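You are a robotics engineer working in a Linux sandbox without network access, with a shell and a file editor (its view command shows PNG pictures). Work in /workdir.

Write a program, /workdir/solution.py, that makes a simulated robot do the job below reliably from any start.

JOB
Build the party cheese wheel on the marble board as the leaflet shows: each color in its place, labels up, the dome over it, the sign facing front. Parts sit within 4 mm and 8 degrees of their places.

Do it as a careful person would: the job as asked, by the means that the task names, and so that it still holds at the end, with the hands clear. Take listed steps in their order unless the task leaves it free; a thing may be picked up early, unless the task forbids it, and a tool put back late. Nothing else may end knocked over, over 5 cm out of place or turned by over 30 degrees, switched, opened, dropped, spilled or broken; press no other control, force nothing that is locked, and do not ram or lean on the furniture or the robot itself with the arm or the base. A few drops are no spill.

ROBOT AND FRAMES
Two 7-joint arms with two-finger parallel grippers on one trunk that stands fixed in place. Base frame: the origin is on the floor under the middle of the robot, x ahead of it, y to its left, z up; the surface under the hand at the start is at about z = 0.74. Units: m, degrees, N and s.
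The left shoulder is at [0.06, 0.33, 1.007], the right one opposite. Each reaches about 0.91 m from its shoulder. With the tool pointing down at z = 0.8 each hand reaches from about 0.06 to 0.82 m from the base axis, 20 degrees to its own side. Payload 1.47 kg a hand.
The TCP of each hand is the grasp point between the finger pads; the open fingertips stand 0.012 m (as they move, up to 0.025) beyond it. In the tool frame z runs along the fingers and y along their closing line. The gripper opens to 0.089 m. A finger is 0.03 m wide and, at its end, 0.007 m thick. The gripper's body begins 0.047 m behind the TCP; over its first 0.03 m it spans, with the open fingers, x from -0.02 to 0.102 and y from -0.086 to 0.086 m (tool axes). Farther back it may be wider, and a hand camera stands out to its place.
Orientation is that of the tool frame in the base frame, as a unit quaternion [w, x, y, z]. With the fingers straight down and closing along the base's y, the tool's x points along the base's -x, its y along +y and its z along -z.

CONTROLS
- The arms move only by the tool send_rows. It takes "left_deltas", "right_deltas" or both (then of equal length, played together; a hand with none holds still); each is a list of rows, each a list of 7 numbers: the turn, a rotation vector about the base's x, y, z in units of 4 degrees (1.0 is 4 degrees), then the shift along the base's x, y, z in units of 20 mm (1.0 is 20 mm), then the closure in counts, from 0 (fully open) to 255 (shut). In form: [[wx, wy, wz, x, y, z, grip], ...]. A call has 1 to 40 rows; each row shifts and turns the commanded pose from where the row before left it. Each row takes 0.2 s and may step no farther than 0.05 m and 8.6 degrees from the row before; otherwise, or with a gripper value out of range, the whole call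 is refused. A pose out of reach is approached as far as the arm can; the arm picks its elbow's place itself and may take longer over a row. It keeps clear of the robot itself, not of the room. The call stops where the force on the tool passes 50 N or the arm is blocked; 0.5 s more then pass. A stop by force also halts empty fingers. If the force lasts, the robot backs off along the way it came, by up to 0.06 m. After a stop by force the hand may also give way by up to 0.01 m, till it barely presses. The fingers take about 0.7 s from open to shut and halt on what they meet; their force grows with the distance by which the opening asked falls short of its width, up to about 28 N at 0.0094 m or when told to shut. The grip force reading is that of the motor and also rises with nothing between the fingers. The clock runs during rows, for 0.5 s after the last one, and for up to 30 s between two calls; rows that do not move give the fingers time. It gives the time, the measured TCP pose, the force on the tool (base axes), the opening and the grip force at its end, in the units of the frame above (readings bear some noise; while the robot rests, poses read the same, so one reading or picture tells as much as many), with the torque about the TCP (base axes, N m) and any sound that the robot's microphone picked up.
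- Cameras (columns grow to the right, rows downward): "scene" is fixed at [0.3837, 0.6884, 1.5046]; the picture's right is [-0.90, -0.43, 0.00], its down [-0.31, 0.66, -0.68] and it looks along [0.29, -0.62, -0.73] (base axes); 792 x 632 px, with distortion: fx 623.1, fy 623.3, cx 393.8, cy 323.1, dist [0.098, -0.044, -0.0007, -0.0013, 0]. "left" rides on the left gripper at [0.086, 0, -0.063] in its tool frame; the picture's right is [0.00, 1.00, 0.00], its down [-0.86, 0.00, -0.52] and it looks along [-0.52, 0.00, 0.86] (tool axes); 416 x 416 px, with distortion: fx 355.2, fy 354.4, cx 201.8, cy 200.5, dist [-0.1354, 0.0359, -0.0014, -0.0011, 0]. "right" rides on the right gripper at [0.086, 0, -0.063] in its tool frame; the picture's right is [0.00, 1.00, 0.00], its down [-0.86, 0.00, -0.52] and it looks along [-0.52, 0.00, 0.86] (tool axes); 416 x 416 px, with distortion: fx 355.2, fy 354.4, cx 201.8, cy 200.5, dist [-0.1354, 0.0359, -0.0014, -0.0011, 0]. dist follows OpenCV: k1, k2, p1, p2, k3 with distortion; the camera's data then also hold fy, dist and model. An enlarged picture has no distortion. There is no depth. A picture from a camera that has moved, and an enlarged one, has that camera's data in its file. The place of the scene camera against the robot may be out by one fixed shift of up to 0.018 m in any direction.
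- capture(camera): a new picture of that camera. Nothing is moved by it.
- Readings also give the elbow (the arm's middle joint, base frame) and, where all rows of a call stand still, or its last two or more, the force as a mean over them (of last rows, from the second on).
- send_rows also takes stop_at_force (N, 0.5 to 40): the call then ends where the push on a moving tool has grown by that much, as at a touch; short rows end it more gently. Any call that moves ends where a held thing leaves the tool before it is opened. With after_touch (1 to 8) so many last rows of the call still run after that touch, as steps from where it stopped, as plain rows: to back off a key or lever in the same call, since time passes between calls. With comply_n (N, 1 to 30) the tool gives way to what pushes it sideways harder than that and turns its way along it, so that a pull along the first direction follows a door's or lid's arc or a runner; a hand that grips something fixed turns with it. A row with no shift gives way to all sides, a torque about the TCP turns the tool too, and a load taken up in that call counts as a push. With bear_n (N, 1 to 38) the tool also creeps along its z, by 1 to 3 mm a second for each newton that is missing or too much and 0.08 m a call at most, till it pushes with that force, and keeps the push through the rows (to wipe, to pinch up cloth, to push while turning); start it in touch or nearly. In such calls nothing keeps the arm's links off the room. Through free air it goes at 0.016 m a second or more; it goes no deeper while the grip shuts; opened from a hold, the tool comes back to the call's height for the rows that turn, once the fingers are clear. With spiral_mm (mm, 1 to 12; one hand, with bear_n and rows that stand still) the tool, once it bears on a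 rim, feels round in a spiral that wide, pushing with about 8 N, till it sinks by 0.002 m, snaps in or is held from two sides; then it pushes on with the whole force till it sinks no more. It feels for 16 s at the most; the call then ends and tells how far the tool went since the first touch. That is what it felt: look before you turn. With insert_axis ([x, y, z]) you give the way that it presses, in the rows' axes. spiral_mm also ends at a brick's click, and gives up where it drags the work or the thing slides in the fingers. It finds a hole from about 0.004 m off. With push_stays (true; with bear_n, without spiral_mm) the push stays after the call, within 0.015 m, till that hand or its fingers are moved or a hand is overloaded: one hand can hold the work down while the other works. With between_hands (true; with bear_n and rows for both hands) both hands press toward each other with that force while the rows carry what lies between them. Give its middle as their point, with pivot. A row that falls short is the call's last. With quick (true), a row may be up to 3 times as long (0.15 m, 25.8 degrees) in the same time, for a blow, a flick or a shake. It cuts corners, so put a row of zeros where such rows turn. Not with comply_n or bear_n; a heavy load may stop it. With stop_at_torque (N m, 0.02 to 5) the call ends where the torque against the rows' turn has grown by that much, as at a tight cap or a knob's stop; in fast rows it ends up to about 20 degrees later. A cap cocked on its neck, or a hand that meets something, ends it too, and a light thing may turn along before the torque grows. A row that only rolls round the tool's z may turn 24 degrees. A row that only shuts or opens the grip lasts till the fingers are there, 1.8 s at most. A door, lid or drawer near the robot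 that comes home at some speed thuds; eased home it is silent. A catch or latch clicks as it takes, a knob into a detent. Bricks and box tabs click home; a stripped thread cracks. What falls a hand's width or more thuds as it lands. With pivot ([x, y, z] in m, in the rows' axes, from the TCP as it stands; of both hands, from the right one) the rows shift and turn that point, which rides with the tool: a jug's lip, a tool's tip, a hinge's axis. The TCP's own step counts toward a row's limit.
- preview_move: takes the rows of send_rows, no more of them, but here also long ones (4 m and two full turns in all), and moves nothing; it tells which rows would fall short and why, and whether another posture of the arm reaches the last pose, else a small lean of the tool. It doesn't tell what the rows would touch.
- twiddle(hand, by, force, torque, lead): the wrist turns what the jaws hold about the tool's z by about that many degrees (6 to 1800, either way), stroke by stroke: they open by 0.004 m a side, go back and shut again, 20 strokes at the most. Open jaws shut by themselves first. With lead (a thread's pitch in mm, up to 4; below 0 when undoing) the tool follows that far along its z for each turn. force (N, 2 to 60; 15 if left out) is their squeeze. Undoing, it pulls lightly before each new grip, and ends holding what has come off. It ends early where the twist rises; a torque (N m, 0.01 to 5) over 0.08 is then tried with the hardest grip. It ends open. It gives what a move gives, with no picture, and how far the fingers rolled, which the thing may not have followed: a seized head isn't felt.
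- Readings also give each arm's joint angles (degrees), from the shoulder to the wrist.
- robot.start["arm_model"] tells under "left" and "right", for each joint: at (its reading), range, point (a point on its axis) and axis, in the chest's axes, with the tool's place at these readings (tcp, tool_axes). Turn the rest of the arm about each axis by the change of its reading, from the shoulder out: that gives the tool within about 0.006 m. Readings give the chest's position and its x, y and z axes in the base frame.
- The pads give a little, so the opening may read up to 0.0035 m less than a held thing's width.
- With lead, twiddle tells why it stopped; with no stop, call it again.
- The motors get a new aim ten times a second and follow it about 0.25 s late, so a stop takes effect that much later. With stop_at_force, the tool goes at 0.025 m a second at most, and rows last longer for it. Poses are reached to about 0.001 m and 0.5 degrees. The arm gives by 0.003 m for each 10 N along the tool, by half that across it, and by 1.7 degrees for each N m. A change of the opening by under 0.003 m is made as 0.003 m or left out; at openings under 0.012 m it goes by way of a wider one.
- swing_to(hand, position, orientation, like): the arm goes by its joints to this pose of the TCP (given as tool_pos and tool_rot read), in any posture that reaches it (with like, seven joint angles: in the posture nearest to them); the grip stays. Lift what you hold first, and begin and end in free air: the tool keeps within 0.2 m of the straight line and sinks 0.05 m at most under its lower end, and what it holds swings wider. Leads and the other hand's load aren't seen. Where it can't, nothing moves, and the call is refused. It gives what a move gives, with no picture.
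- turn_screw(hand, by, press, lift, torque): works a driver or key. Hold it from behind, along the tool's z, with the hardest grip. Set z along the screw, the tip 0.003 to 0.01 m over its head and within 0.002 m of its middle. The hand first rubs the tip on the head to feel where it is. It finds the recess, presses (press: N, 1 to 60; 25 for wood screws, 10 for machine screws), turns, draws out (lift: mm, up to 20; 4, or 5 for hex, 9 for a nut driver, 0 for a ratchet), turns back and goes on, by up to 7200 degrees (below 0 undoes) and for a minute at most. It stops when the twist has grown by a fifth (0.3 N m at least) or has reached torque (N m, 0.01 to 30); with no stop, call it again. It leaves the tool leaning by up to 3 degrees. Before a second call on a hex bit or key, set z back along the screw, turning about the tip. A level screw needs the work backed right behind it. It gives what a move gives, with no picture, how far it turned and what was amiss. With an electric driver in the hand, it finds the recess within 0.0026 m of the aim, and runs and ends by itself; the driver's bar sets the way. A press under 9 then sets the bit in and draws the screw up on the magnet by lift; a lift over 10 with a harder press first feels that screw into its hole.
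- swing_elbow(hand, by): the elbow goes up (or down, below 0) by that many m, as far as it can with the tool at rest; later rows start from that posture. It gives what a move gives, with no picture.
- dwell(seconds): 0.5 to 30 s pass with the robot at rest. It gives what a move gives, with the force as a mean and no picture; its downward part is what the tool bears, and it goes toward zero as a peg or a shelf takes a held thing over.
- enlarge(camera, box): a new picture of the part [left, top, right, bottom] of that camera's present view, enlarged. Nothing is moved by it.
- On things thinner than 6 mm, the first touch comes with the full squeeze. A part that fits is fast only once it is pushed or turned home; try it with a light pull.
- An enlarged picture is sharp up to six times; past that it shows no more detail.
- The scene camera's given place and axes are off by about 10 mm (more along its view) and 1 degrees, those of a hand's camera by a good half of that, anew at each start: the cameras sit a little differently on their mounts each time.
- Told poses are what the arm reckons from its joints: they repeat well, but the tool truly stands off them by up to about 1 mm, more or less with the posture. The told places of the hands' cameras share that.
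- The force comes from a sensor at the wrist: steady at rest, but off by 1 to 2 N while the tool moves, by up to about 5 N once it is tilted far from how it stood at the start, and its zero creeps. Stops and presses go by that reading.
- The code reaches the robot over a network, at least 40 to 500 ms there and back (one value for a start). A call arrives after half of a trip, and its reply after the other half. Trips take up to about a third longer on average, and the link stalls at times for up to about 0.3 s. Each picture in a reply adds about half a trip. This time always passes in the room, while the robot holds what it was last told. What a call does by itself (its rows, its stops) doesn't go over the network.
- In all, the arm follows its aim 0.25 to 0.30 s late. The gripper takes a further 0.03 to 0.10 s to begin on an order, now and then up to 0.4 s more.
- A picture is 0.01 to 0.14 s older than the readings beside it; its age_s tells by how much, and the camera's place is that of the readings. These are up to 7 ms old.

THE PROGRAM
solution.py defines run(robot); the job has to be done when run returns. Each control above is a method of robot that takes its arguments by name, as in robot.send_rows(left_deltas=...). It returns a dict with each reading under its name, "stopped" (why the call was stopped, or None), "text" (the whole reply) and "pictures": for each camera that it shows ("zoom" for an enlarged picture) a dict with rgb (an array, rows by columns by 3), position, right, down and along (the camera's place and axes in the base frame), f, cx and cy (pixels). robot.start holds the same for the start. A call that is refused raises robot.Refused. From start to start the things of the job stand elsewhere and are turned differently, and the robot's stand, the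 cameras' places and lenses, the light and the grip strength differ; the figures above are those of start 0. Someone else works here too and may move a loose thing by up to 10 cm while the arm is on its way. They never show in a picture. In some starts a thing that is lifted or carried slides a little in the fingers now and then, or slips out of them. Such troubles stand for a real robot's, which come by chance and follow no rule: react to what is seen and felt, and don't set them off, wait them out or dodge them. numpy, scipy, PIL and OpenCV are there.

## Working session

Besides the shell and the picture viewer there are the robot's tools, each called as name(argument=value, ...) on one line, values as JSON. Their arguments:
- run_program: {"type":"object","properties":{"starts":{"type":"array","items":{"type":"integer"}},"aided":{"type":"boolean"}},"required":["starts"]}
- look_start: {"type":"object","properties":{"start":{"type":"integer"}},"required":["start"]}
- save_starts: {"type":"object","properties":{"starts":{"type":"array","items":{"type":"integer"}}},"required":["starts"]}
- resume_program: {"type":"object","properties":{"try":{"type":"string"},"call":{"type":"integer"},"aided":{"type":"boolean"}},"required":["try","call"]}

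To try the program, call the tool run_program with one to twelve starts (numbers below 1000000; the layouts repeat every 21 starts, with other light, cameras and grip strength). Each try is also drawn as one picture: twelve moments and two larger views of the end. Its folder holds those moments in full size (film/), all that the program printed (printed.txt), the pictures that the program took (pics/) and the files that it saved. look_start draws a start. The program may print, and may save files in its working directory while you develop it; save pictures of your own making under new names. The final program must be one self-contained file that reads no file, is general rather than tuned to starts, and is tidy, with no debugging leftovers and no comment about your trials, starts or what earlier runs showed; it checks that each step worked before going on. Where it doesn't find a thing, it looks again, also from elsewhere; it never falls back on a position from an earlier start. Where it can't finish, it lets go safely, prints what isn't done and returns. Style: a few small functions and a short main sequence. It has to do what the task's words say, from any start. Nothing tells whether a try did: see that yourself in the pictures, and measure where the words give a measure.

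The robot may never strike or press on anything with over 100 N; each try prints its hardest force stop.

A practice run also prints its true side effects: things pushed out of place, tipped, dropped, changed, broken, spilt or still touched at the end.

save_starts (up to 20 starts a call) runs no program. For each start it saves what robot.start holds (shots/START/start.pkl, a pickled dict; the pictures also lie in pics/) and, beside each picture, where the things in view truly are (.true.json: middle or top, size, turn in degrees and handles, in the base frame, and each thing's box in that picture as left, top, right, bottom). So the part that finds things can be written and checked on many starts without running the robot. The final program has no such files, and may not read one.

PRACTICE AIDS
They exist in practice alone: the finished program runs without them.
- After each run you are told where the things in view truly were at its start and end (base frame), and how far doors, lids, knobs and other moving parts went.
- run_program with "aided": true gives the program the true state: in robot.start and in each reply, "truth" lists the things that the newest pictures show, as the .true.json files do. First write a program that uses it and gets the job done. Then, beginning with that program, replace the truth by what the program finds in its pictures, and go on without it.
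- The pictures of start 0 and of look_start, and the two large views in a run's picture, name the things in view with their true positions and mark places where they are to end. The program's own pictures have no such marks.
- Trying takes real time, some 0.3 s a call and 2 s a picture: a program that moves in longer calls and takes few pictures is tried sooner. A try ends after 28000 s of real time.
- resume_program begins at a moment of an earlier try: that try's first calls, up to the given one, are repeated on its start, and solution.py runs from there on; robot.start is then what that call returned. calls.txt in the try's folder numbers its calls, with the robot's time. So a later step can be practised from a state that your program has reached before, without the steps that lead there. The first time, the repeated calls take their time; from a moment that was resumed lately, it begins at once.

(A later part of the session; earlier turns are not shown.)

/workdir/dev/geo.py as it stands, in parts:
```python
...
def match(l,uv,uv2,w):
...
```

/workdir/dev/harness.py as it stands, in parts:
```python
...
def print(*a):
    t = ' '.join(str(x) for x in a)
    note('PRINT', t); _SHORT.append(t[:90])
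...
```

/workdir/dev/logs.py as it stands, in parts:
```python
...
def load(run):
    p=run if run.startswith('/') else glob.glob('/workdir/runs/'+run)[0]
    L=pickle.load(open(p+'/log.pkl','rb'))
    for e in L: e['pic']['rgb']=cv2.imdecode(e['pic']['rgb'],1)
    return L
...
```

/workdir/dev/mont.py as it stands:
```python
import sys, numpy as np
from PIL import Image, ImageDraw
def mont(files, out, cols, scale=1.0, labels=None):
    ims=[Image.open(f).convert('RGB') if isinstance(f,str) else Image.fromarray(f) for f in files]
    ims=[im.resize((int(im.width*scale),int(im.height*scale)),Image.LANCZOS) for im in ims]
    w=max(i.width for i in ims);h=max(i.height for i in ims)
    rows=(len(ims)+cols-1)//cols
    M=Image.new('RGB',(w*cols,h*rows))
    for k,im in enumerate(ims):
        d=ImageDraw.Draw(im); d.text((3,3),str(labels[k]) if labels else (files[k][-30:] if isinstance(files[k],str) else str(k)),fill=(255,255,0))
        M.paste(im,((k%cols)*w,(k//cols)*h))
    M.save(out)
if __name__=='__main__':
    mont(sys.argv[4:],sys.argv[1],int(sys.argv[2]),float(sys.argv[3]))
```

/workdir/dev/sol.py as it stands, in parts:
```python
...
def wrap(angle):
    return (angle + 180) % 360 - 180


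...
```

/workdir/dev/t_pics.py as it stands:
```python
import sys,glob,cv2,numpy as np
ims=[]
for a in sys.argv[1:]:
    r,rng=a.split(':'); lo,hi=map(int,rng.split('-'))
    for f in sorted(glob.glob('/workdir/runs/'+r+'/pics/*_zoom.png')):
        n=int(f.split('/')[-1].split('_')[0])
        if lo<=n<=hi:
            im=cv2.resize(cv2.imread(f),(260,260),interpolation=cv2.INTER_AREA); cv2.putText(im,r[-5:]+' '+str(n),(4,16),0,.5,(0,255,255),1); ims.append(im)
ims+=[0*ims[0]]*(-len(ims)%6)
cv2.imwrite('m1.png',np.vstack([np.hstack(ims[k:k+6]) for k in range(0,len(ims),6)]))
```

run_program(starts=[20046,20047,20048,20049,20050,20051,20052,20053,20054,20055,20056,20057])

```text
start 20046: the program ran to its end; ended at 721 s after 522 calls; force stops 0; side effects: none; picture: runs/030_start20046/film.png
truly, at the start (base frame, m): edam cheese piece middle [0.61, -0.423, 0.762], turned -130.0 degrees; brie cheese piece middle [0.527, 0.168, 0.762], turned -148.0 degrees; sage cheese piece middle [0.372, -0.349, 0.762], turned -21.0 degrees; cheddar cheese piece middle [0.52, 0.018, 0.762], turned -81.0 degrees; pepper cheese piece middle [0.625, 0.061, 0.762], turned 132.0 degrees; swiss cheese piece middle [0.694, -0.315, 0.762], turned -86.0 degrees; wine cheese piece middle [0.502, -0.333, 0.762], turned 88.0 degrees; smoked cheese piece middle [0.755, 0.013, 0.762], turned -67.0 degrees; fig jam jar middle [0.778, -0.319, 0.772], turned -20.0 degrees; cheese dome middle [0.776, 0.165, 0.794], turned -87.0 degrees; sign post middle [0.533, -0.525, 0.798], turned 144.0 degrees; wheel price sign middle [0.747, -0.463, 0.779], turned -114.0 degrees; marble board middle [0.618, -0.145, 0.763], turned -90.0 degrees; sign block middle [0.756,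 -0.441, 0.751], turned -114.0 degrees
truly, at the end (base frame, m): edam cheese piece middle [0.547, -0.145, 0.782], turned -91.0 degrees; brie cheese piece middle [0.563, -0.182, 0.782], turned -45.0 degrees; sage cheese piece middle [0.601, -0.198, 0.782], turned 0.0 degrees; cheddar cheese piece middle [0.638, -0.182, 0.782], turned 45.0 degrees; pepper cheese piece middle [0.654, -0.145, 0.782], turned 90.0 degrees; swiss cheese piece middle [0.639, -0.107, 0.782], turned 135.0 degrees; wine cheese piece middle [0.6, -0.091, 0.782], turned -179.0 degrees; smoked cheese piece middle [0.561, -0.106, 0.782], turned -135.0 degrees; fig jam jar middle [0.6, -0.144, 0.792], turned -89.0 degrees; cheese dome middle [0.6, -0.145, 0.814], turned -88.0 degrees; sign post middle [0.722, -0.145, 0.822], turned -90.0 degrees; wheel price sign middle [0.721, -0.144, 0.897], turned -89.0 degrees
smoked: the hand was stopped as it rose
The party wheel is built.

start 20047: the program ran to its end; ended at 697 s after 491 calls; force stops 0; side effects: none; picture: runs/030_start20047/film.png
truly, at the start (base frame, m): edam cheese piece middle [0.527, -0.362, 0.762], turned -85.0 degrees; brie cheese piece middle [0.399, -0.073, 0.762], turned -173.0 degrees; sage cheese piece middle [0.554, -0.485, 0.762], turned -150.0 degrees; cheddar cheese piece middle [0.408, 0.163, 0.762], turned -30.0 degrees; pepper cheese piece middle [0.459, 0.072, 0.762], turned 180.0 degrees; swiss cheese piece middle [0.632, -0.297, 0.762], turned -45.0 degrees; wine cheese piece middle [0.438, -0.272, 0.762], turned -159.0 degrees; smoked cheese piece middle [0.67, 0.091, 0.762], turned 23.0 degrees; fig jam jar middle [0.727, -0.26, 0.772], turned -58.0 degrees; cheese dome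 middle [0.847, 0.23, 0.794], turned -147.0 degrees; sign post middle [0.648, -0.377, 0.798], turned -94.0 degrees; wheel price sign middle [0.761, -0.471, 0.779], turned -79.0 degrees; marble board middle [0.618, -0.095, 0.763], turned -90.0 degrees
truly, at the end (base frame, m): edam cheese piece middle [0.547, -0.095, 0.782], turned -90.0 degrees; brie cheese piece middle [0.562, -0.133, 0.782], turned -45.0 degrees; sage cheese piece middle [0.601, -0.149, 0.782], turned 0.0 degrees; cheddar cheese piece middle [0.639, -0.133, 0.782], turned 45.0 degrees; pepper cheese piece middle [0.654, -0.095, 0.782], turned 90.0 degrees; swiss cheese piece middle [0.639, -0.056, 0.782], turned 136.0 degrees; wine cheese piece middle [0.6, -0.041, 0.782], turned 180.0 degrees; smoked cheese piece middle [0.562, -0.057, 0.782], turned -135.0 degrees; fig jam jar middle [0.601, -0.095, 0.792], turned -88.0 degrees; cheese dome middle [0.601, -0.095, 0.814], turned 154.0 degrees; sign post middle [0.722, -0.095, 0.822], turned -90.0 degrees; wheel price sign middle [0.721, -0.095, 0.897], turned -90.0 degrees
The party wheel is built.

start 20048: the program ran to its end; ended at 742 s after 550 calls; force stops 0; side effects: none; picture: runs/030_start20048/film.png
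truly, at the start (base frame, m): edam cheese piece middle [0.614, -0.356, 0.762], turned 29.0 degrees; brie cheese piece middle [0.535, 0.172, 0.762], turned 69.0 degrees; sage cheese piece middle [0.865, -0.405, 0.762], turned -60.0 degrees; cheddar cheese piece middle [0.683, 0.243, 0.762], turned -86.0 degrees; pepper cheese piece middle [0.442, 0.301, 0.762], turned 13.0 degrees; swiss cheese piece middle [0.695, -0.224, 0.762], turned -32.0 degrees; wine cheese piece middle [0.485, -0.003, 0.762], turned 166.0 degrees; smoked cheese piece middle [0.651, 0.127, 0.762], turned 56.0 degrees; fig jam jar middle [0.572, -0.259, 0.772], turned 51.0 degrees; cheese dome middle [0.831, 0.271, 0.794], turned -94.0 degrees; sign post middle [0.682, -0.312, 0.798], turned -83.0 degrees; wheel price sign middle [0.779, -0.391, 0.779], turned -86.0 degrees; marble board middle [0.668, -0.045, 0.763], turned -90.0 degrees
truly, at the end (base frame, m): edam cheese piece middle [0.596, -0.044, 0.782], turned -90.0 degrees; brie cheese piece middle [0.612, -0.083, 0.782], turned -45.0 degrees; sage cheese piece middle [0.65, -0.098, 0.782], turned 0.0 degrees; cheddar cheese piece middle [0.689, -0.083, 0.782], turned 45.0 degrees; pepper cheese piece middle [0.703, -0.045, 0.782], turned 90.0 degrees; swiss cheese piece middle [0.688, -0.006, 0.782], turned 135.0 degrees; wine cheese piece middle [0.65, 0.009, 0.782], turned -180.0 degrees; smoked cheese piece middle [0.612, -0.007, 0.782], turned -135.0 degrees; fig jam jar middle [0.65, -0.044, 0.792], turned -84.0 degrees; cheese dome middle [0.651, -0.045, 0.814], turned -95.0 degrees; sign post middle [0.772, -0.044, 0.822], turned -90.0 degrees; wheel price sign middle [0.771, -0.044, 0.897], turned -90.0 degrees
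The party wheel is built.

start 20049: the program ran to its end; ended at 775 s after 579 calls; force stops 0; side effects: none; picture: runs/030_start20049/film.png
truly, at the start (base frame, m): edam cheese piece middle [0.578, -0.235, 0.762], turned 15.0 degrees; brie cheese piece middle [0.541, 0.176, 0.762], turned -155.0 degrees; sage cheese piece middle [0.514, -0.37, 0.762], turned -60.0 degrees; cheddar cheese piece middle [0.634, 0.173, 0.762], turned 109.0 degrees; pepper cheese piece middle [0.395, 0.096, 0.762], turned 161.0 degrees; swiss cheese piece middle [0.334, -0.17, 0.762], turned 8.0 degrees; wine cheese piece middle [0.491, -0.161, 0.762], turned 114.0 degrees; smoked cheese piece middle [0.537, 0.281, 0.762], turned 147.0 degrees; fig jam jar middle [0.662, -0.417, 0.772], turned 161.0 degrees; cheese dome middle [0.821, 0.292, 0.794], turned -93.0 degrees; sign post middle [0.667, -0.288, 0.798], turned 0.0 degrees; wheel price sign middle [0.74, -0.331, 0.779], turned -91.0 degrees; marble board middle [0.618, 0.005, 0.763], turned -90.0 degrees; sign block middle [0.74, -0.307, 0.751], turned -91.0 degrees
truly, at the end (base frame, m): edam cheese piece middle [0.546, 0.005, 0.782], turned -90.0 degrees; brie cheese piece middle [0.562, -0.033, 0.782], turned -45.0 degrees; sage cheese piece middle [0.6, -0.048, 0.782], turned 0.0 degrees; cheddar cheese piece middle [0.638, -0.034, 0.782], turned 45.0 degrees; pepper cheese piece middle [0.655, 0.006, 0.782], turned 90.0 degrees; swiss cheese piece middle [0.639, 0.043, 0.782], turned 135.0 degrees; wine cheese piece middle [0.6, 0.06, 0.782], turned -179.0 degrees; smoked cheese piece middle [0.563, 0.043, 0.782], turned -135.0 degrees; fig jam jar middle [0.6, 0.006, 0.792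], turned -91.0 degrees; cheese dome middle [0.601, 0.005, 0.814], turned -96.0 degrees; sign post middle [0.722, 0.005, 0.822], turned 90.0 degrees; wheel price sign middle [0.72, 0.005, 0.897], turned -90.0 degrees
brie: the arm was stopped on its way
brie: the arm was stopped on its way
The party wheel is built.

start 20050: the program ran to its end; ended at 846 s after 569 calls; force stops 0; side effects: none; picture: runs/030_start20050/film.png
truly, at the start (base frame, m): edam cheese piece middle [0.464, -0.345, 0.762], turned -58.0 degrees; brie cheese piece middle [0.577, 0.252, 0.762], turned -175.0 degrees; sage cheese piece middle [0.75, -0.243, 0.762], turned 8.0 degrees; cheddar cheese piece middle [0.63, 0.164, 0.762], turned -69.0 degrees; pepper cheese piece middle [0.469, -0.1, 0.762], turned 142.0 degrees; swiss cheese piece middle [0.577, -0.315, 0.762], turned -161.0 degrees; wine cheese piece middle [0.452, -0.249, 0.762], turned 57.0 degrees; smoked cheese piece middle [0.487, 0.083, 0.762], turned -7.0 degrees; fig jam jar middle [0.887, -0.385, 0.772], turned -24.0 degrees; cheese dome middle [0.847, 0.353, 0.794], turned -63.0 degrees; sign post middle [0.617, -0.219, 0.798], turned 165.0 degrees; wheel price sign middle [0.761, -0.388, 0.779], turned -82.0 degrees; marble board middle [0.668, -0.045, 0.763], turned -90.0 degrees
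truly, at the end (base frame, m): edam cheese piece middle [0.597, -0.045, 0.782], turned -90.0 degrees; brie cheese piece middle [0.612, -0.084, 0.782], turned -45.0 degrees; sage cheese piece middle [0.65, -0.098, 0.782], turned 0.0 degrees; cheddar cheese piece middle [0.689, -0.083, 0.782], turned 45.0 degrees; pepper cheese piece middle [0.704, -0.044, 0.782], turned 90.0 degrees; swiss cheese piece middle [0.689, -0.006, 0.782], turned 135.0 degrees; wine cheese piece middle [0.651, 0.01, 0.782], turned 180.0 degrees; smoked cheese piece middle [0.612, -0.007, 0.782], turned -135.0 degrees; fig jam jar middle [0.65, -0.044, 0.792], turned -90.0 degrees; cheese dome middle [0.651, -0.045, 0.814], turned -69.0 degrees; sign post middle [0.772, -0.045, 0.822], turned -90.0 degrees; wheel price sign middle [0.774, -0.044, 0.897], turned -90.0 degrees
brie: the arm was stopped on its way
The party wheel is built.

start 20051: the program ran to its end; ended at 739 s after 534 calls; force stops 0; side effects: none; picture: runs/030_start20051/film.png
truly, at the start (base frame, m): edam cheese piece middle [0.7, -0.173, 0.762], turned 34.0 degrees; brie cheese piece middle [0.688, 0.262, 0.762], turned -81.0 degrees; sage cheese piece middle [0.457, -0.187, 0.762], turned 77.0 degrees; cheddar cheese piece middle [0.587, 0.351, 0.762], turned -6.0 degrees; pepper cheese piece middle [0.632, 0.162, 0.762], turned 172.0 degrees; swiss cheese piece middle [0.554, -0.172, 0.762], turned 100.0 degrees; wine cheese piece middle [0.531, -0.291, 0.762], turned -120.0 degrees; smoked cheese piece middle [0.367, 0.138, 0.762], turned -29.0 degrees; fig jam jar middle [0.791, -0.357, 0.772], turned -82.0 degrees; cheese dome middle [0.833, 0.319, 0.794], turned -90.0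 degrees; sign post middle [0.632, -0.303, 0.798], turned -172.0 degrees; wheel price sign middle [0.697, -0.335, 0.779], turned -91.0 degrees; marble board middle [0.618, 0.005, 0.763], turned -90.0 degrees; sign block middle [0.696, -0.311, 0.751], turned -91.0 degrees
truly, at the end (base frame, m): edam cheese piece middle [0.546, 0.005, 0.782], turned -90.0 degrees; brie cheese piece middle [0.562, -0.033, 0.782], turned -45.0 degrees; sage cheese piece middle [0.601, -0.049, 0.782], turned 0.0 degrees; cheddar cheese piece middle [0.638, -0.033, 0.782], turned 45.0 degrees; pepper cheese piece middle [0.655, 0.004, 0.782], turned 90.0 degrees; swiss cheese piece middle [0.639, 0.044, 0.782], turned 135.0 degrees; wine cheese piece middle [0.6, 0.058, 0.782], turned 180.0 degrees; smoked cheese piece middle [0.562, 0.043, 0.782], turned -135.0 degrees; fig jam jar middle [0.6, 0.004, 0.792], turned -91.0 degrees; cheese dome middle [0.602, 0.005, 0.814], turned -96.0 degrees; sign post middle [0.722, 0.005, 0.822], turned -90.0 degrees; wheel price sign middle [0.722, 0.005, 0.897], turned -89.0 degrees
The party wheel is built.

start 20052: the program ran to its end; ended at 779 s after 526 calls; force stops 0; side effects: none; picture: runs/030_start20052/film.png
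truly, at the start (base frame, m): edam cheese piece middle [0.709, -0.366, 0.762], turned 48.0 degrees; brie cheese piece middle [0.656, 0.171, 0.762], turned -64.0 degrees; sage cheese piece middle [0.578, -0.346, 0.762], turned -39.0 degrees; cheddar cheese piece middle [0.439, 0.303, 0.762], turned 53.0 degrees; pepper cheese piece middle [0.555, 0.197, 0.762], turned -69.0 degrees; swiss cheese piece middle [0.512, -0.203, 0.762], turned -23.0 degrees; wine cheese piece middle [0.485, 0.006, 0.762], turned 124.0 degrees; smoked cheese piece middle [0.591, 0.291, 0.762], turned -98.0 degrees; fig jam jar middle [0.421, -0.229, 0.772], turned -119.0 degrees; cheese dome middle [0.786, 0.357, 0.794], turned -101.0 degrees; sign post middle [0.695, -0.457, 0.798], turned -21.0 degrees; wheel price sign middle [0.694, -0.224, 0.779], turned -69.0 degrees; sign block middle [0.684, -0.202, 0.751], turned -69.0 degrees; marble board middle [0.668, 0.005, 0.763], turned -90.0 degrees
truly, at the end (base frame, m): edam cheese piece middle [0.596, 0.005, 0.782], turned -90.0 degrees; brie cheese piece middle [0.612, -0.033, 0.782], turned -45.0 degrees; sage cheese piece middle [0.65, -0.048, 0.782], turned 0.0 degrees; cheddar cheese piece middle [0.689, -0.033, 0.782], turned 45.0 degrees; pepper cheese piece middle [0.704, 0.005, 0.782], turned 90.0 degrees; swiss cheese piece middle [0.689, 0.044, 0.782], turned 135.0 degrees; wine cheese piece middle [0.65, 0.059, 0.782], turned 180.0 degrees; smoked cheese piece middle [0.612, 0.044, 0.782], turned -135.0 degrees; fig jam jar middle [0.651, 0.006, 0.792], turned -92.0 degrees; cheese dome middle [0.651, 0.005, 0.814], turned -87.0 degrees; sign post middle [0.772, 0.006, 0.822], turned -90.0 degrees; wheel price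 sign middle [0.771, 0.006, 0.897], turned -91.0 degrees
cheddar: it is no longer where it was
The party wheel is built.

start 20053: the program ran to its end; ended at 713 s after 495 calls; force stops 0; side effects: none; picture: runs/030_start20053/film.png
truly, at the start (base frame, m): edam cheese piece middle [0.533, -0.287, 0.762], turned 164.0 degrees; brie cheese piece middle [0.628, 0.095, 0.762], turned -84.0 degrees; sage cheese piece middle [0.636, -0.315, 0.762], turned -51.0 degrees; cheddar cheese piece middle [0.491, 0.085, 0.762], turned 31.0 degrees; pepper cheese piece middle [0.615, 0.211, 0.762], turned -66.0 degrees; swiss cheese piece middle [0.638, -0.431, 0.762], turned 102.0 degrees; wine cheese piece middle [0.384, -0.162, 0.762], turned -148.0 degrees; smoked cheese piece middle [0.529, 0.331, 0.762], turned 20.0 degrees; fig jam jar middle [0.779, -0.268, 0.772], turned 126.0 degrees; cheese dome middle [0.813, 0.292, 0.794], turned 20.0 degrees; sign post middle [0.612, -0.503, 0.798], turned 39.0 degrees; wheel price sign middle [0.735, -0.42, 0.779], turned -117.0 degrees; marble board middle [0.618, -0.095, 0.763], turned -90.0 degrees
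truly, at the end (base frame, m): edam cheese piece middle [0.546, -0.094, 0.782], turned -90.0 degrees; brie cheese piece middle [0.562, -0.133, 0.782], turned -45.0 degrees; sage cheese piece middle [0.6, -0.148, 0.782], turned 0.0 degrees; cheddar cheese piece middle [0.638, -0.132, 0.782], turned 45.0 degrees; pepper cheese piece middle [0.655, -0.096, 0.782], turned 90.0 degrees; swiss cheese piece middle [0.638, -0.056, 0.782], turned 135.0 degrees; wine cheese piece middle [0.6, -0.041, 0.782], turned -180.0 degrees; smoked cheese piece middle [0.562, -0.057, 0.782], turned -135.0 degrees; fig jam jar middle [0.601, -0.095, 0.792], turned -94.0 degrees; cheese dome middle [0.601, -0.095, 0.814], turned -33.0 degrees; sign post middle [0.722, -0.095, 0.822], turned 90.0 degrees; wheel price sign middle [0.721, -0.094, 0.897], turned -90.0 degrees
The party wheel is built.

start 20054: the program ran to its end; ended at 691 s after 527 calls; force stops 0; side effects: none; picture: runs/030_start20054/film.png
truly, at the start (base frame, m): edam cheese piece middle [0.556, -0.184, 0.762], turned -94.0 degrees; brie cheese piece middle [0.56, 0.176, 0.762], turned 98.0 degrees; sage cheese piece middle [0.418, -0.193, 0.762], turned 121.0 degrees; cheddar cheese piece middle [0.443, 0.003, 0.762], turned 91.0 degrees; pepper cheese piece middle [0.613, 0.277, 0.762], turned -82.0 degrees; swiss cheese piece middle [0.522, -0.285, 0.762], turned 19.0 degrees; wine cheese piece middle [0.549, -0.395, 0.762], turned 3.0 degrees; smoked cheese piece middle [0.442, 0.174, 0.762], turned 136.0 degrees; fig jam jar middle [0.809, -0.395, 0.772], turned -68.0 degrees; cheese dome middle [0.779, 0.317, 0.794], turned -85.0 degrees; sign post middle [0.781, -0.07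, 0.798], turned -179.0 degrees; wheel price sign middle [0.691, -0.354, 0.779], turned -88.0 degrees; marble board middle [0.618, 0.005, 0.763], turned -90.0 degrees; sign block middle [0.689, -0.33, 0.751], turned -88.0 degrees
truly, at the end (base frame, m): edam cheese piece middle [0.546, 0.005, 0.782], turned -90.0 degrees; brie cheese piece middle [0.562, -0.033, 0.782], turned -45.0 degrees; sage cheese piece middle [0.601, -0.049, 0.782], turned 0.0 degrees; cheddar cheese piece middle [0.639, -0.033, 0.782], turned 45.0 degrees; pepper cheese piece middle [0.654, 0.005, 0.782], turned 90.0 degrees; swiss cheese piece middle [0.639, 0.044, 0.782], turned 135.0 degrees; wine cheese piece middle [0.6, 0.06, 0.782], turned 179.0 degrees; smoked cheese piece middle [0.562, 0.043, 0.782], turned -135.0 degrees; fig jam jar middle [0.601, 0.005, 0.792], turned -88.0 degrees; cheese dome middle [0.601, 0.005, 0.814], turned -85.0 degrees; sign post middle [0.722, 0.005, 0.822], turned -90.0 degrees; wheel price sign middle [0.721, 0.007, 0.897], turned -90.0 degrees
pepper: it is no longer where it was
The party wheel is built.

start 20055: the program ran to its end; ended at 795 s after 529 calls; force stops 0; side effects: none; picture: runs/030_start20055/film.png
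truly, at the start (base frame, m): edam cheese piece middle [0.631, -0.155, 0.762], turned 6.0 degrees; brie cheese piece middle [0.638, 0.314, 0.762], turned 101.0 degrees; sage cheese piece middle [0.467, -0.08, 0.762], turned 45.0 degrees; cheddar cheese piece middle [0.552, 0.412, 0.762], turned -73.0 degrees; pepper cheese piece middle [0.491, 0.215, 0.762], turned 127.0 degrees; swiss cheese piece middle [0.515, -0.24, 0.762], turned -141.0 degrees; wine cheese piece middle [0.663, -0.282, 0.762], turned -113.0 degrees; smoked cheese piece middle [0.715, 0.16, 0.762], turned 162.0 degrees; fig jam jar middle [0.597, -0.366, 0.772], turned -75.0 degrees; cheese dome middle [0.8, 0.36, 0.794], turned -89.0 degrees; sign post middle [0.657, -0.347, 0.798], turned -152.0 degrees; wheel price sign middle [0.781, -0.335, 0.779], turned -94.0 degrees; marble board middle [0.668, 0.005, 0.763], turned -90.0 degrees; sign block middle [0.781, -0.311, 0.751], turned -94.0 degrees
truly, at the end (base frame, m): edam cheese piece middle [0.596, 0.005, 0.782], turned -90.0 degrees; brie cheese piece middle [0.613, -0.032, 0.782], turned -45.0 degrees; sage cheese piece middle [0.651, -0.049, 0.782], turned 0.0 degrees; cheddar cheese piece middle [0.688, -0.033, 0.782], turned 45.0 degrees; pepper cheese piece middle [0.704, 0.005, 0.782], turned 90.0 degrees; swiss cheese piece middle [0.689, 0.044, 0.782], turned 135.0 degrees; wine cheese piece middle [0.65, 0.058, 0.782], turned -180.0 degrees; smoked cheese piece middle [0.612, 0.043, 0.782], turned -135.0 degrees; fig jam jar middle [0.65, 0.006, 0.792], turned -92.0 degrees; cheese dome middle [0.651, 0.005, 0.814], turned -74.0 degrees; sign post middle [0.772, 0.005, 0.822], turned -90.0 degrees; wheel price sign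 middle [0.771, 0.005, 0.897], turned -90.0 degrees
The party wheel is built.

start 20056: the program ran to its end; ended at 791 s after 522 calls; force stops 0; side effects: none; picture: runs/030_start20056/film.png
truly, at the start (base frame, m): edam cheese piece middle [0.38, -0.15, 0.762], turned -114.0 degrees; brie cheese piece middle [0.75, 0.17, 0.762], turned -76.0 degrees; sage cheese piece middle [0.579, -0.21, 0.762], turned 9.0 degrees; cheddar cheese piece middle [0.395, 0.142, 0.762], turned -127.0 degrees; pepper cheese piece middle [0.551, 0.217, 0.762], turned 63.0 degrees; swiss cheese piece middle [0.577, -0.309, 0.762], turned 48.0 degrees; wine cheese piece middle [0.483, -0.017, 0.762], turned 146.0 degrees; smoked cheese piece middle [0.64, 0.281, 0.762], turned 124.0 degrees; fig jam jar middle [0.744, -0.4, 0.772], turned -19.0 degrees; cheese dome middle [0.819, 0.358, 0.794], turned 13.0 degrees; sign post middle [0.747, -0.309, 0.798], turned -71.0 degrees; wheel price sign middle [0.837, -0.332, 0.779], turned -114.0 degrees; marble board middle [0.668, 0.005, 0.763], turned -90.0 degrees
truly, at the end (base frame, m): edam cheese piece middle [0.596, 0.004, 0.782], turned -90.0 degrees; brie cheese piece middle [0.612, -0.033, 0.782], turned -45.0 degrees; sage cheese piece middle [0.651, -0.049, 0.782], turned 0.0 degrees; cheddar cheese piece middle [0.688, -0.033, 0.782], turned 45.0 degrees; pepper cheese piece middle [0.705, 0.005, 0.782], turned 90.0 degrees; swiss cheese piece middle [0.689, 0.044, 0.782], turned 135.0 degrees; wine cheese piece middle [0.65, 0.059, 0.782], turned 180.0 degrees; smoked cheese piece middle [0.613, 0.043, 0.782], turned -135.0 degrees; fig jam jar middle [0.651, 0.006, 0.792], turned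 -90.0 degrees; cheese dome middle [0.651, 0.005, 0.814], turned 14.0 degrees; sign post middle [0.772, 0.005, 0.822], turned -90.0 degrees; wheel price sign middle [0.772, 0.006, 0.897], turned -91.0 degrees
The party wheel is built.

start 20057: the program ran to its end; ended at 652 s after 480 calls; force stops 0; side effects: none; picture: runs/030_start20057/film.png
truly, at the start (base frame, m): edam cheese piece middle [0.533, -0.288, 0.762], turned 150.0 degrees; brie cheese piece middle [0.495, 0.113, 0.762], turned -30.0 degrees; sage cheese piece middle [0.675, -0.22, 0.762], turned 63.0 degrees; cheddar cheese piece middle [0.401, -0.118, 0.762], turned -163.0 degrees; pepper cheese piece middle [0.374, 0.092, 0.762], turned 100.0 degrees; swiss cheese piece middle [0.413, -0.336, 0.762], turned 16.0 degrees; wine cheese piece middle [0.375, -0.21, 0.762], turned -89.0 degrees; smoked cheese piece middle [0.748, 0.129, 0.762], turned -122.0 degrees; fig jam jar middle [0.783, -0.203, 0.772], turned 110.0 degrees; cheese dome middle [0.745, 0.367, 0.794], turned -89.0 degrees; sign post middle [0.595, -0.364, 0.798], turned -74.0 degrees; wheel price sign middle [0.694, -0.429, 0.779], turned -76.0 degrees; marble board middle [0.618, -0.045, 0.763], turned -90.0 degrees; party wheel leaflet middle [0.925, -0.076, 0.873], turned -90.0 degrees
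truly, at the end (base frame, m): edam cheese piece middle [0.546, -0.044, 0.782], turned -90.0 degrees; brie cheese piece middle [0.563, -0.082, 0.782], turned -45.0 degrees; sage cheese piece middle [0.601, -0.099, 0.782], turned 0.0 degrees; cheddar cheese piece middle [0.638, -0.083, 0.782], turned 45.0 degrees; pepper cheese piece middle [0.654, -0.045, 0.782], turned 90.0 degrees; swiss cheese piece middle [0.638, -0.006, 0.782], turned 135.0 degrees; wine cheese piece middle [0.6, 0.009, 0.782], turned -180.0 degrees; smoked cheese piece middle [0.562, -0.007, 0.782], turned -135.0 degrees; fig jam jar middle [0.6, -0.045, 0.792], turned -90.0 degrees; cheese dome middle [0.601, -0.045, 0.814], turned -89.0 degrees; sign post middle [0.722, -0.045, 0.822], turned -90.0 degrees; wheel price sign middle [0.721, -0.044, 0.897], turned -90.0 degrees
The party wheel is built.
```

```bash
cd /workdir/dev; python3 t_pics.py 030_start20049:240-345 030_start20050:245-300; cat > t_jyaw.py <<'EOF'
from logs import *
import sys,re
E=[]
for r in sorted(sum([glob.glob('/workdir/runs/'+g) for g in sys.argv[1:]],[])):
    try: L=pickle.load(open(r+'/log.pkl','rb'))
    except Exception: continue
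    last=None
    for l in open(r+'/notes.txt'):
        m=re.match(r'\[c\d+ p(\d+)\] jar label (\d+) (\S+) <\S+ \S+ (\S+) yaw (\S+)',l)
        if m and float(m[4])<745:
            t=[t for t in L[int(m[1])]['truth'] or [] if 'jar' in t['name']]
            if t: last=(int(m[2]),float(m[3]),wrap(float(m[5])-(t[0]['yaw']-90)))
    fin=[t for e in L for t in e['truth'] or [] if 'jar' in t['name']]
    if last and fin: print(r[14:].ljust(16),'views',last[0],'seen %.2f'%last[1],'label err %.1f'%last[2],'final err',wrap(fin[-1]['yaw']+90)); E.append((last[2],wrap(fin[-1]['yaw']+90)))
E=np.array(E); print(E.mean(0),E.std(0),(E[:,0]+E[:,1]).std())
EOF
python3 t_jyaw.py '016*' '017*' '022*' '023*' '024*' '028*' '029*'
```

```text
022_start0       views 4 seen 1.00 label err 1.0 final err -2.0
022_start10      views 4 seen 1.00 label err 0.0 final err 1.0
022_start18      views 4 seen 1.00 label err 0.0 final err 0.0
022_start3       views 3 seen 0.73 label err -1.0 final err 1.0
022_start7       views 4 seen 1.00 label err 0.0 final err 2.0
023_start0       views 4 seen 1.00 label err 1.0 final err -4.0
023_start13      views 4 seen 1.00 label err 0.0 final err 1.0
023_start16      views 3 seen 0.74 label err -177.0 final err 175.0
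023_start3       views 3 seen 0.73 label err -1.0 final err 0.0
023_start8       views 4 seen 1.00 label err 0.0 final err 0.0
024_start22      views 4 seen 1.00 label err -1.0 final err 1.0
024_start23      views 3 seen 0.75 label err 0.0 final err 0.0
024_start25      views 4 seen 1.00 label err 1.0 final err -1.0
024_start27      views 4 seen 1.00 label err 1.0 final err -1.0
024_start28      views 4 seen 1.00 label err 0.0 final err 0.0
024_start30      views 3 seen 0.74 label err 1.0 final err -1.0
024_start31      views 4 seen 1.00 label err 0.0 final err 1.0
024_start32      views 4 seen 1.00 label err 1.0 final err 3.0
024_start33      views 3 seen 0.74 label err -2.0 final err 1.0
024_start35      views 4 seen 1.00 label err -2.0 final err 2.0
024_start36      views 4 seen 1.00 label err 1.0 final err 0.0
024_start38      views 3 seen 0.76 label err 0.0 final err -3.0
028_start20041   views 4 seen 1.00 label err 1.0 final err -2.0
029_start20041   views 4 seen 1.00 label err 1.0 final err -3.0
029_start32      views 4 seen 1.00 label err 1.0 final err -2.0
[-6.96  6.76] [34.72115205 34.38287946] 1.469693845669907
```

View /workdir/dev/m1.png

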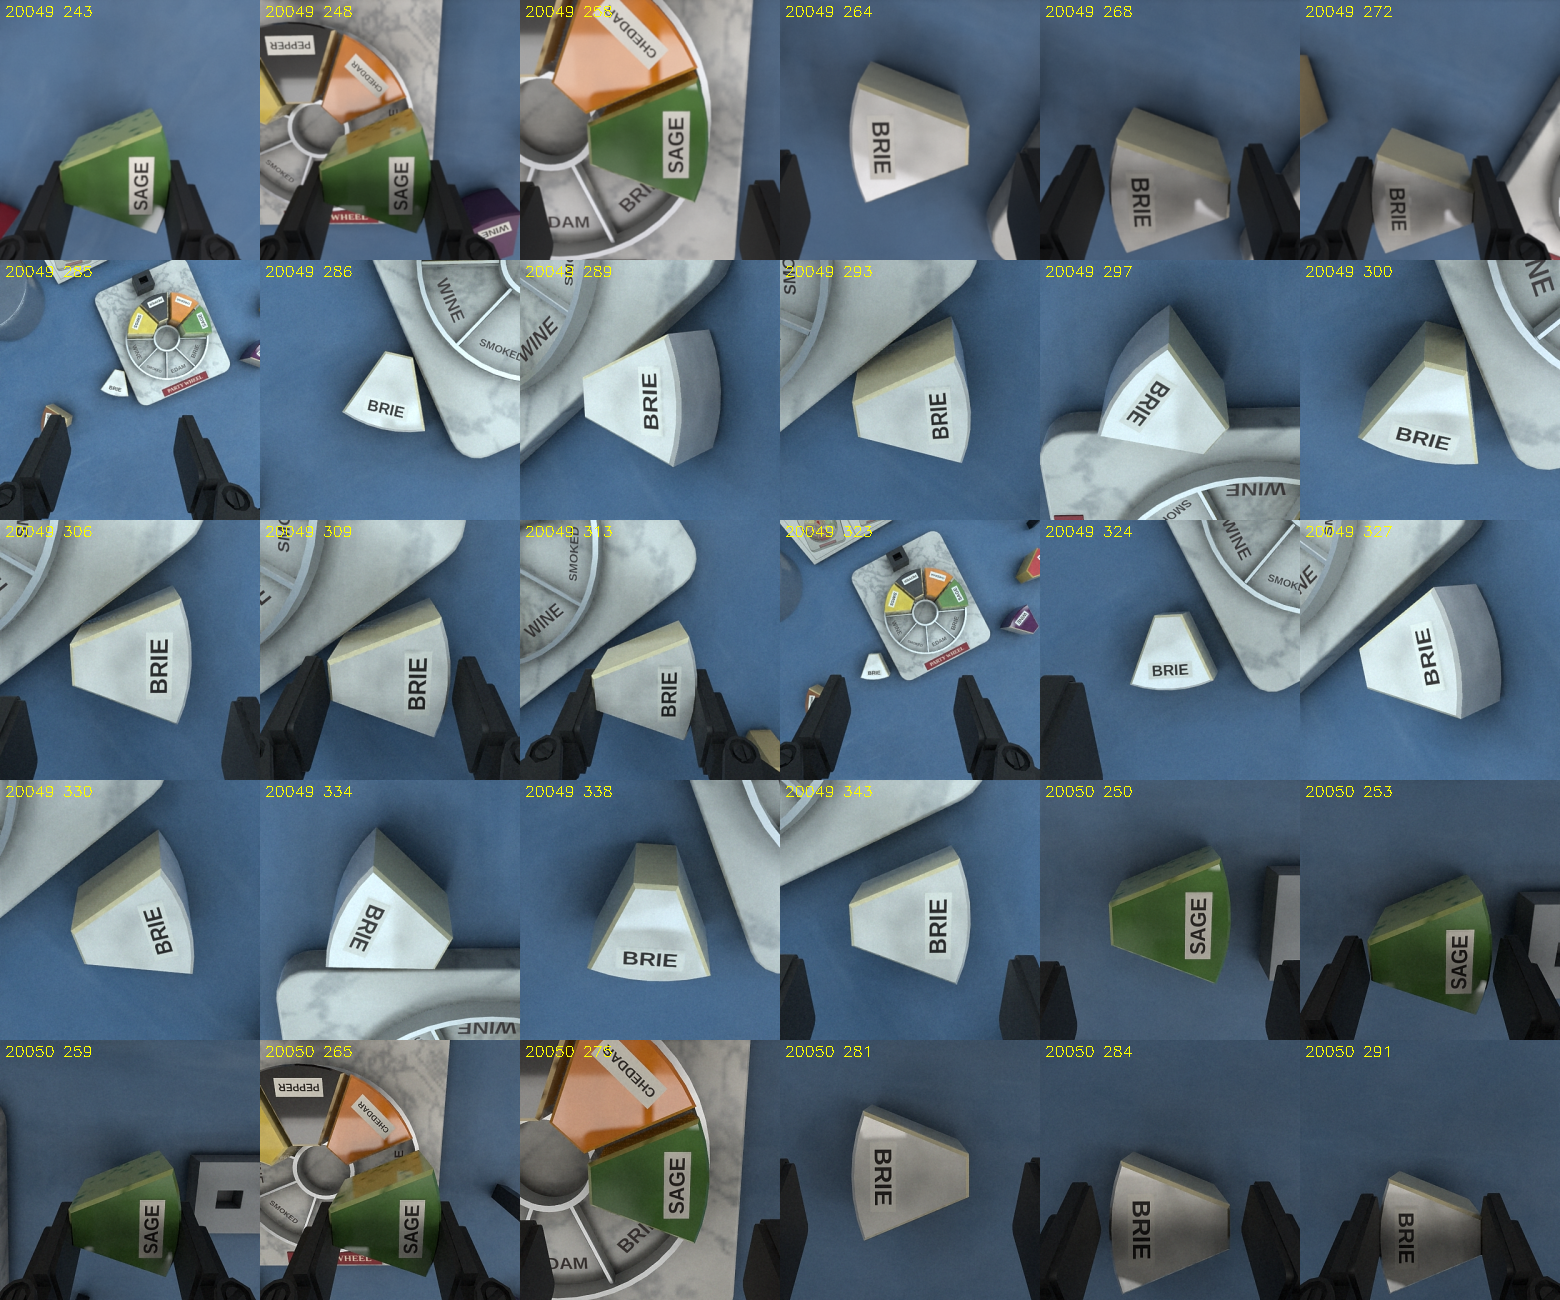

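```bash
cd /workdir && cmp solution.py dev/final_030.py && echo same && wc -l solution.py && ls src dev | head -80
```

```text
same
1620 solution.py
dev:
ba.py
ba2.py
ba_mounts.pkl
ba_mounts2.pkl
ba_runs.txt
base.py
build.sh
cal1.py
cal2.py
cal3.npy
cal3b.npy
collect.py
dims.py
e1.py
e2.py
e3.py
e4.py
e_a.py
e_b.py
e_c.py
e_d.py
e_e.py
e_f.py
ed.py
final_027.py
final_030.py
geo.py
harness.py
inj1.py
inj2.py
inj3.py
inj4.py
inject.py
labs.pkl
logs.py
m1.png
m2.png
m3.png
mont.py
notes.py
o1.py
o2.py
o3.py
o4.py
o5.py
o6.py
o7.py
o8.py
o9.py
ortho0.py
par.sh
sol.py
src_013
src_015
src_017
src_023
src_024
src_025
t_arms.py
t_cal.py
t_cal2.py
t_check.py
t_dome.py
t_end.py
t_fall.py
t_fin.py
t_fin2.py
t_fk.py
t_hand.py
t_hand2.py
t_hand3.py
t_ident.py
t_jar.py
t_jar2.py
t_jarflip.py
t_jyaw.py
t_lab.py
t_lab2.py
t_last.py
```

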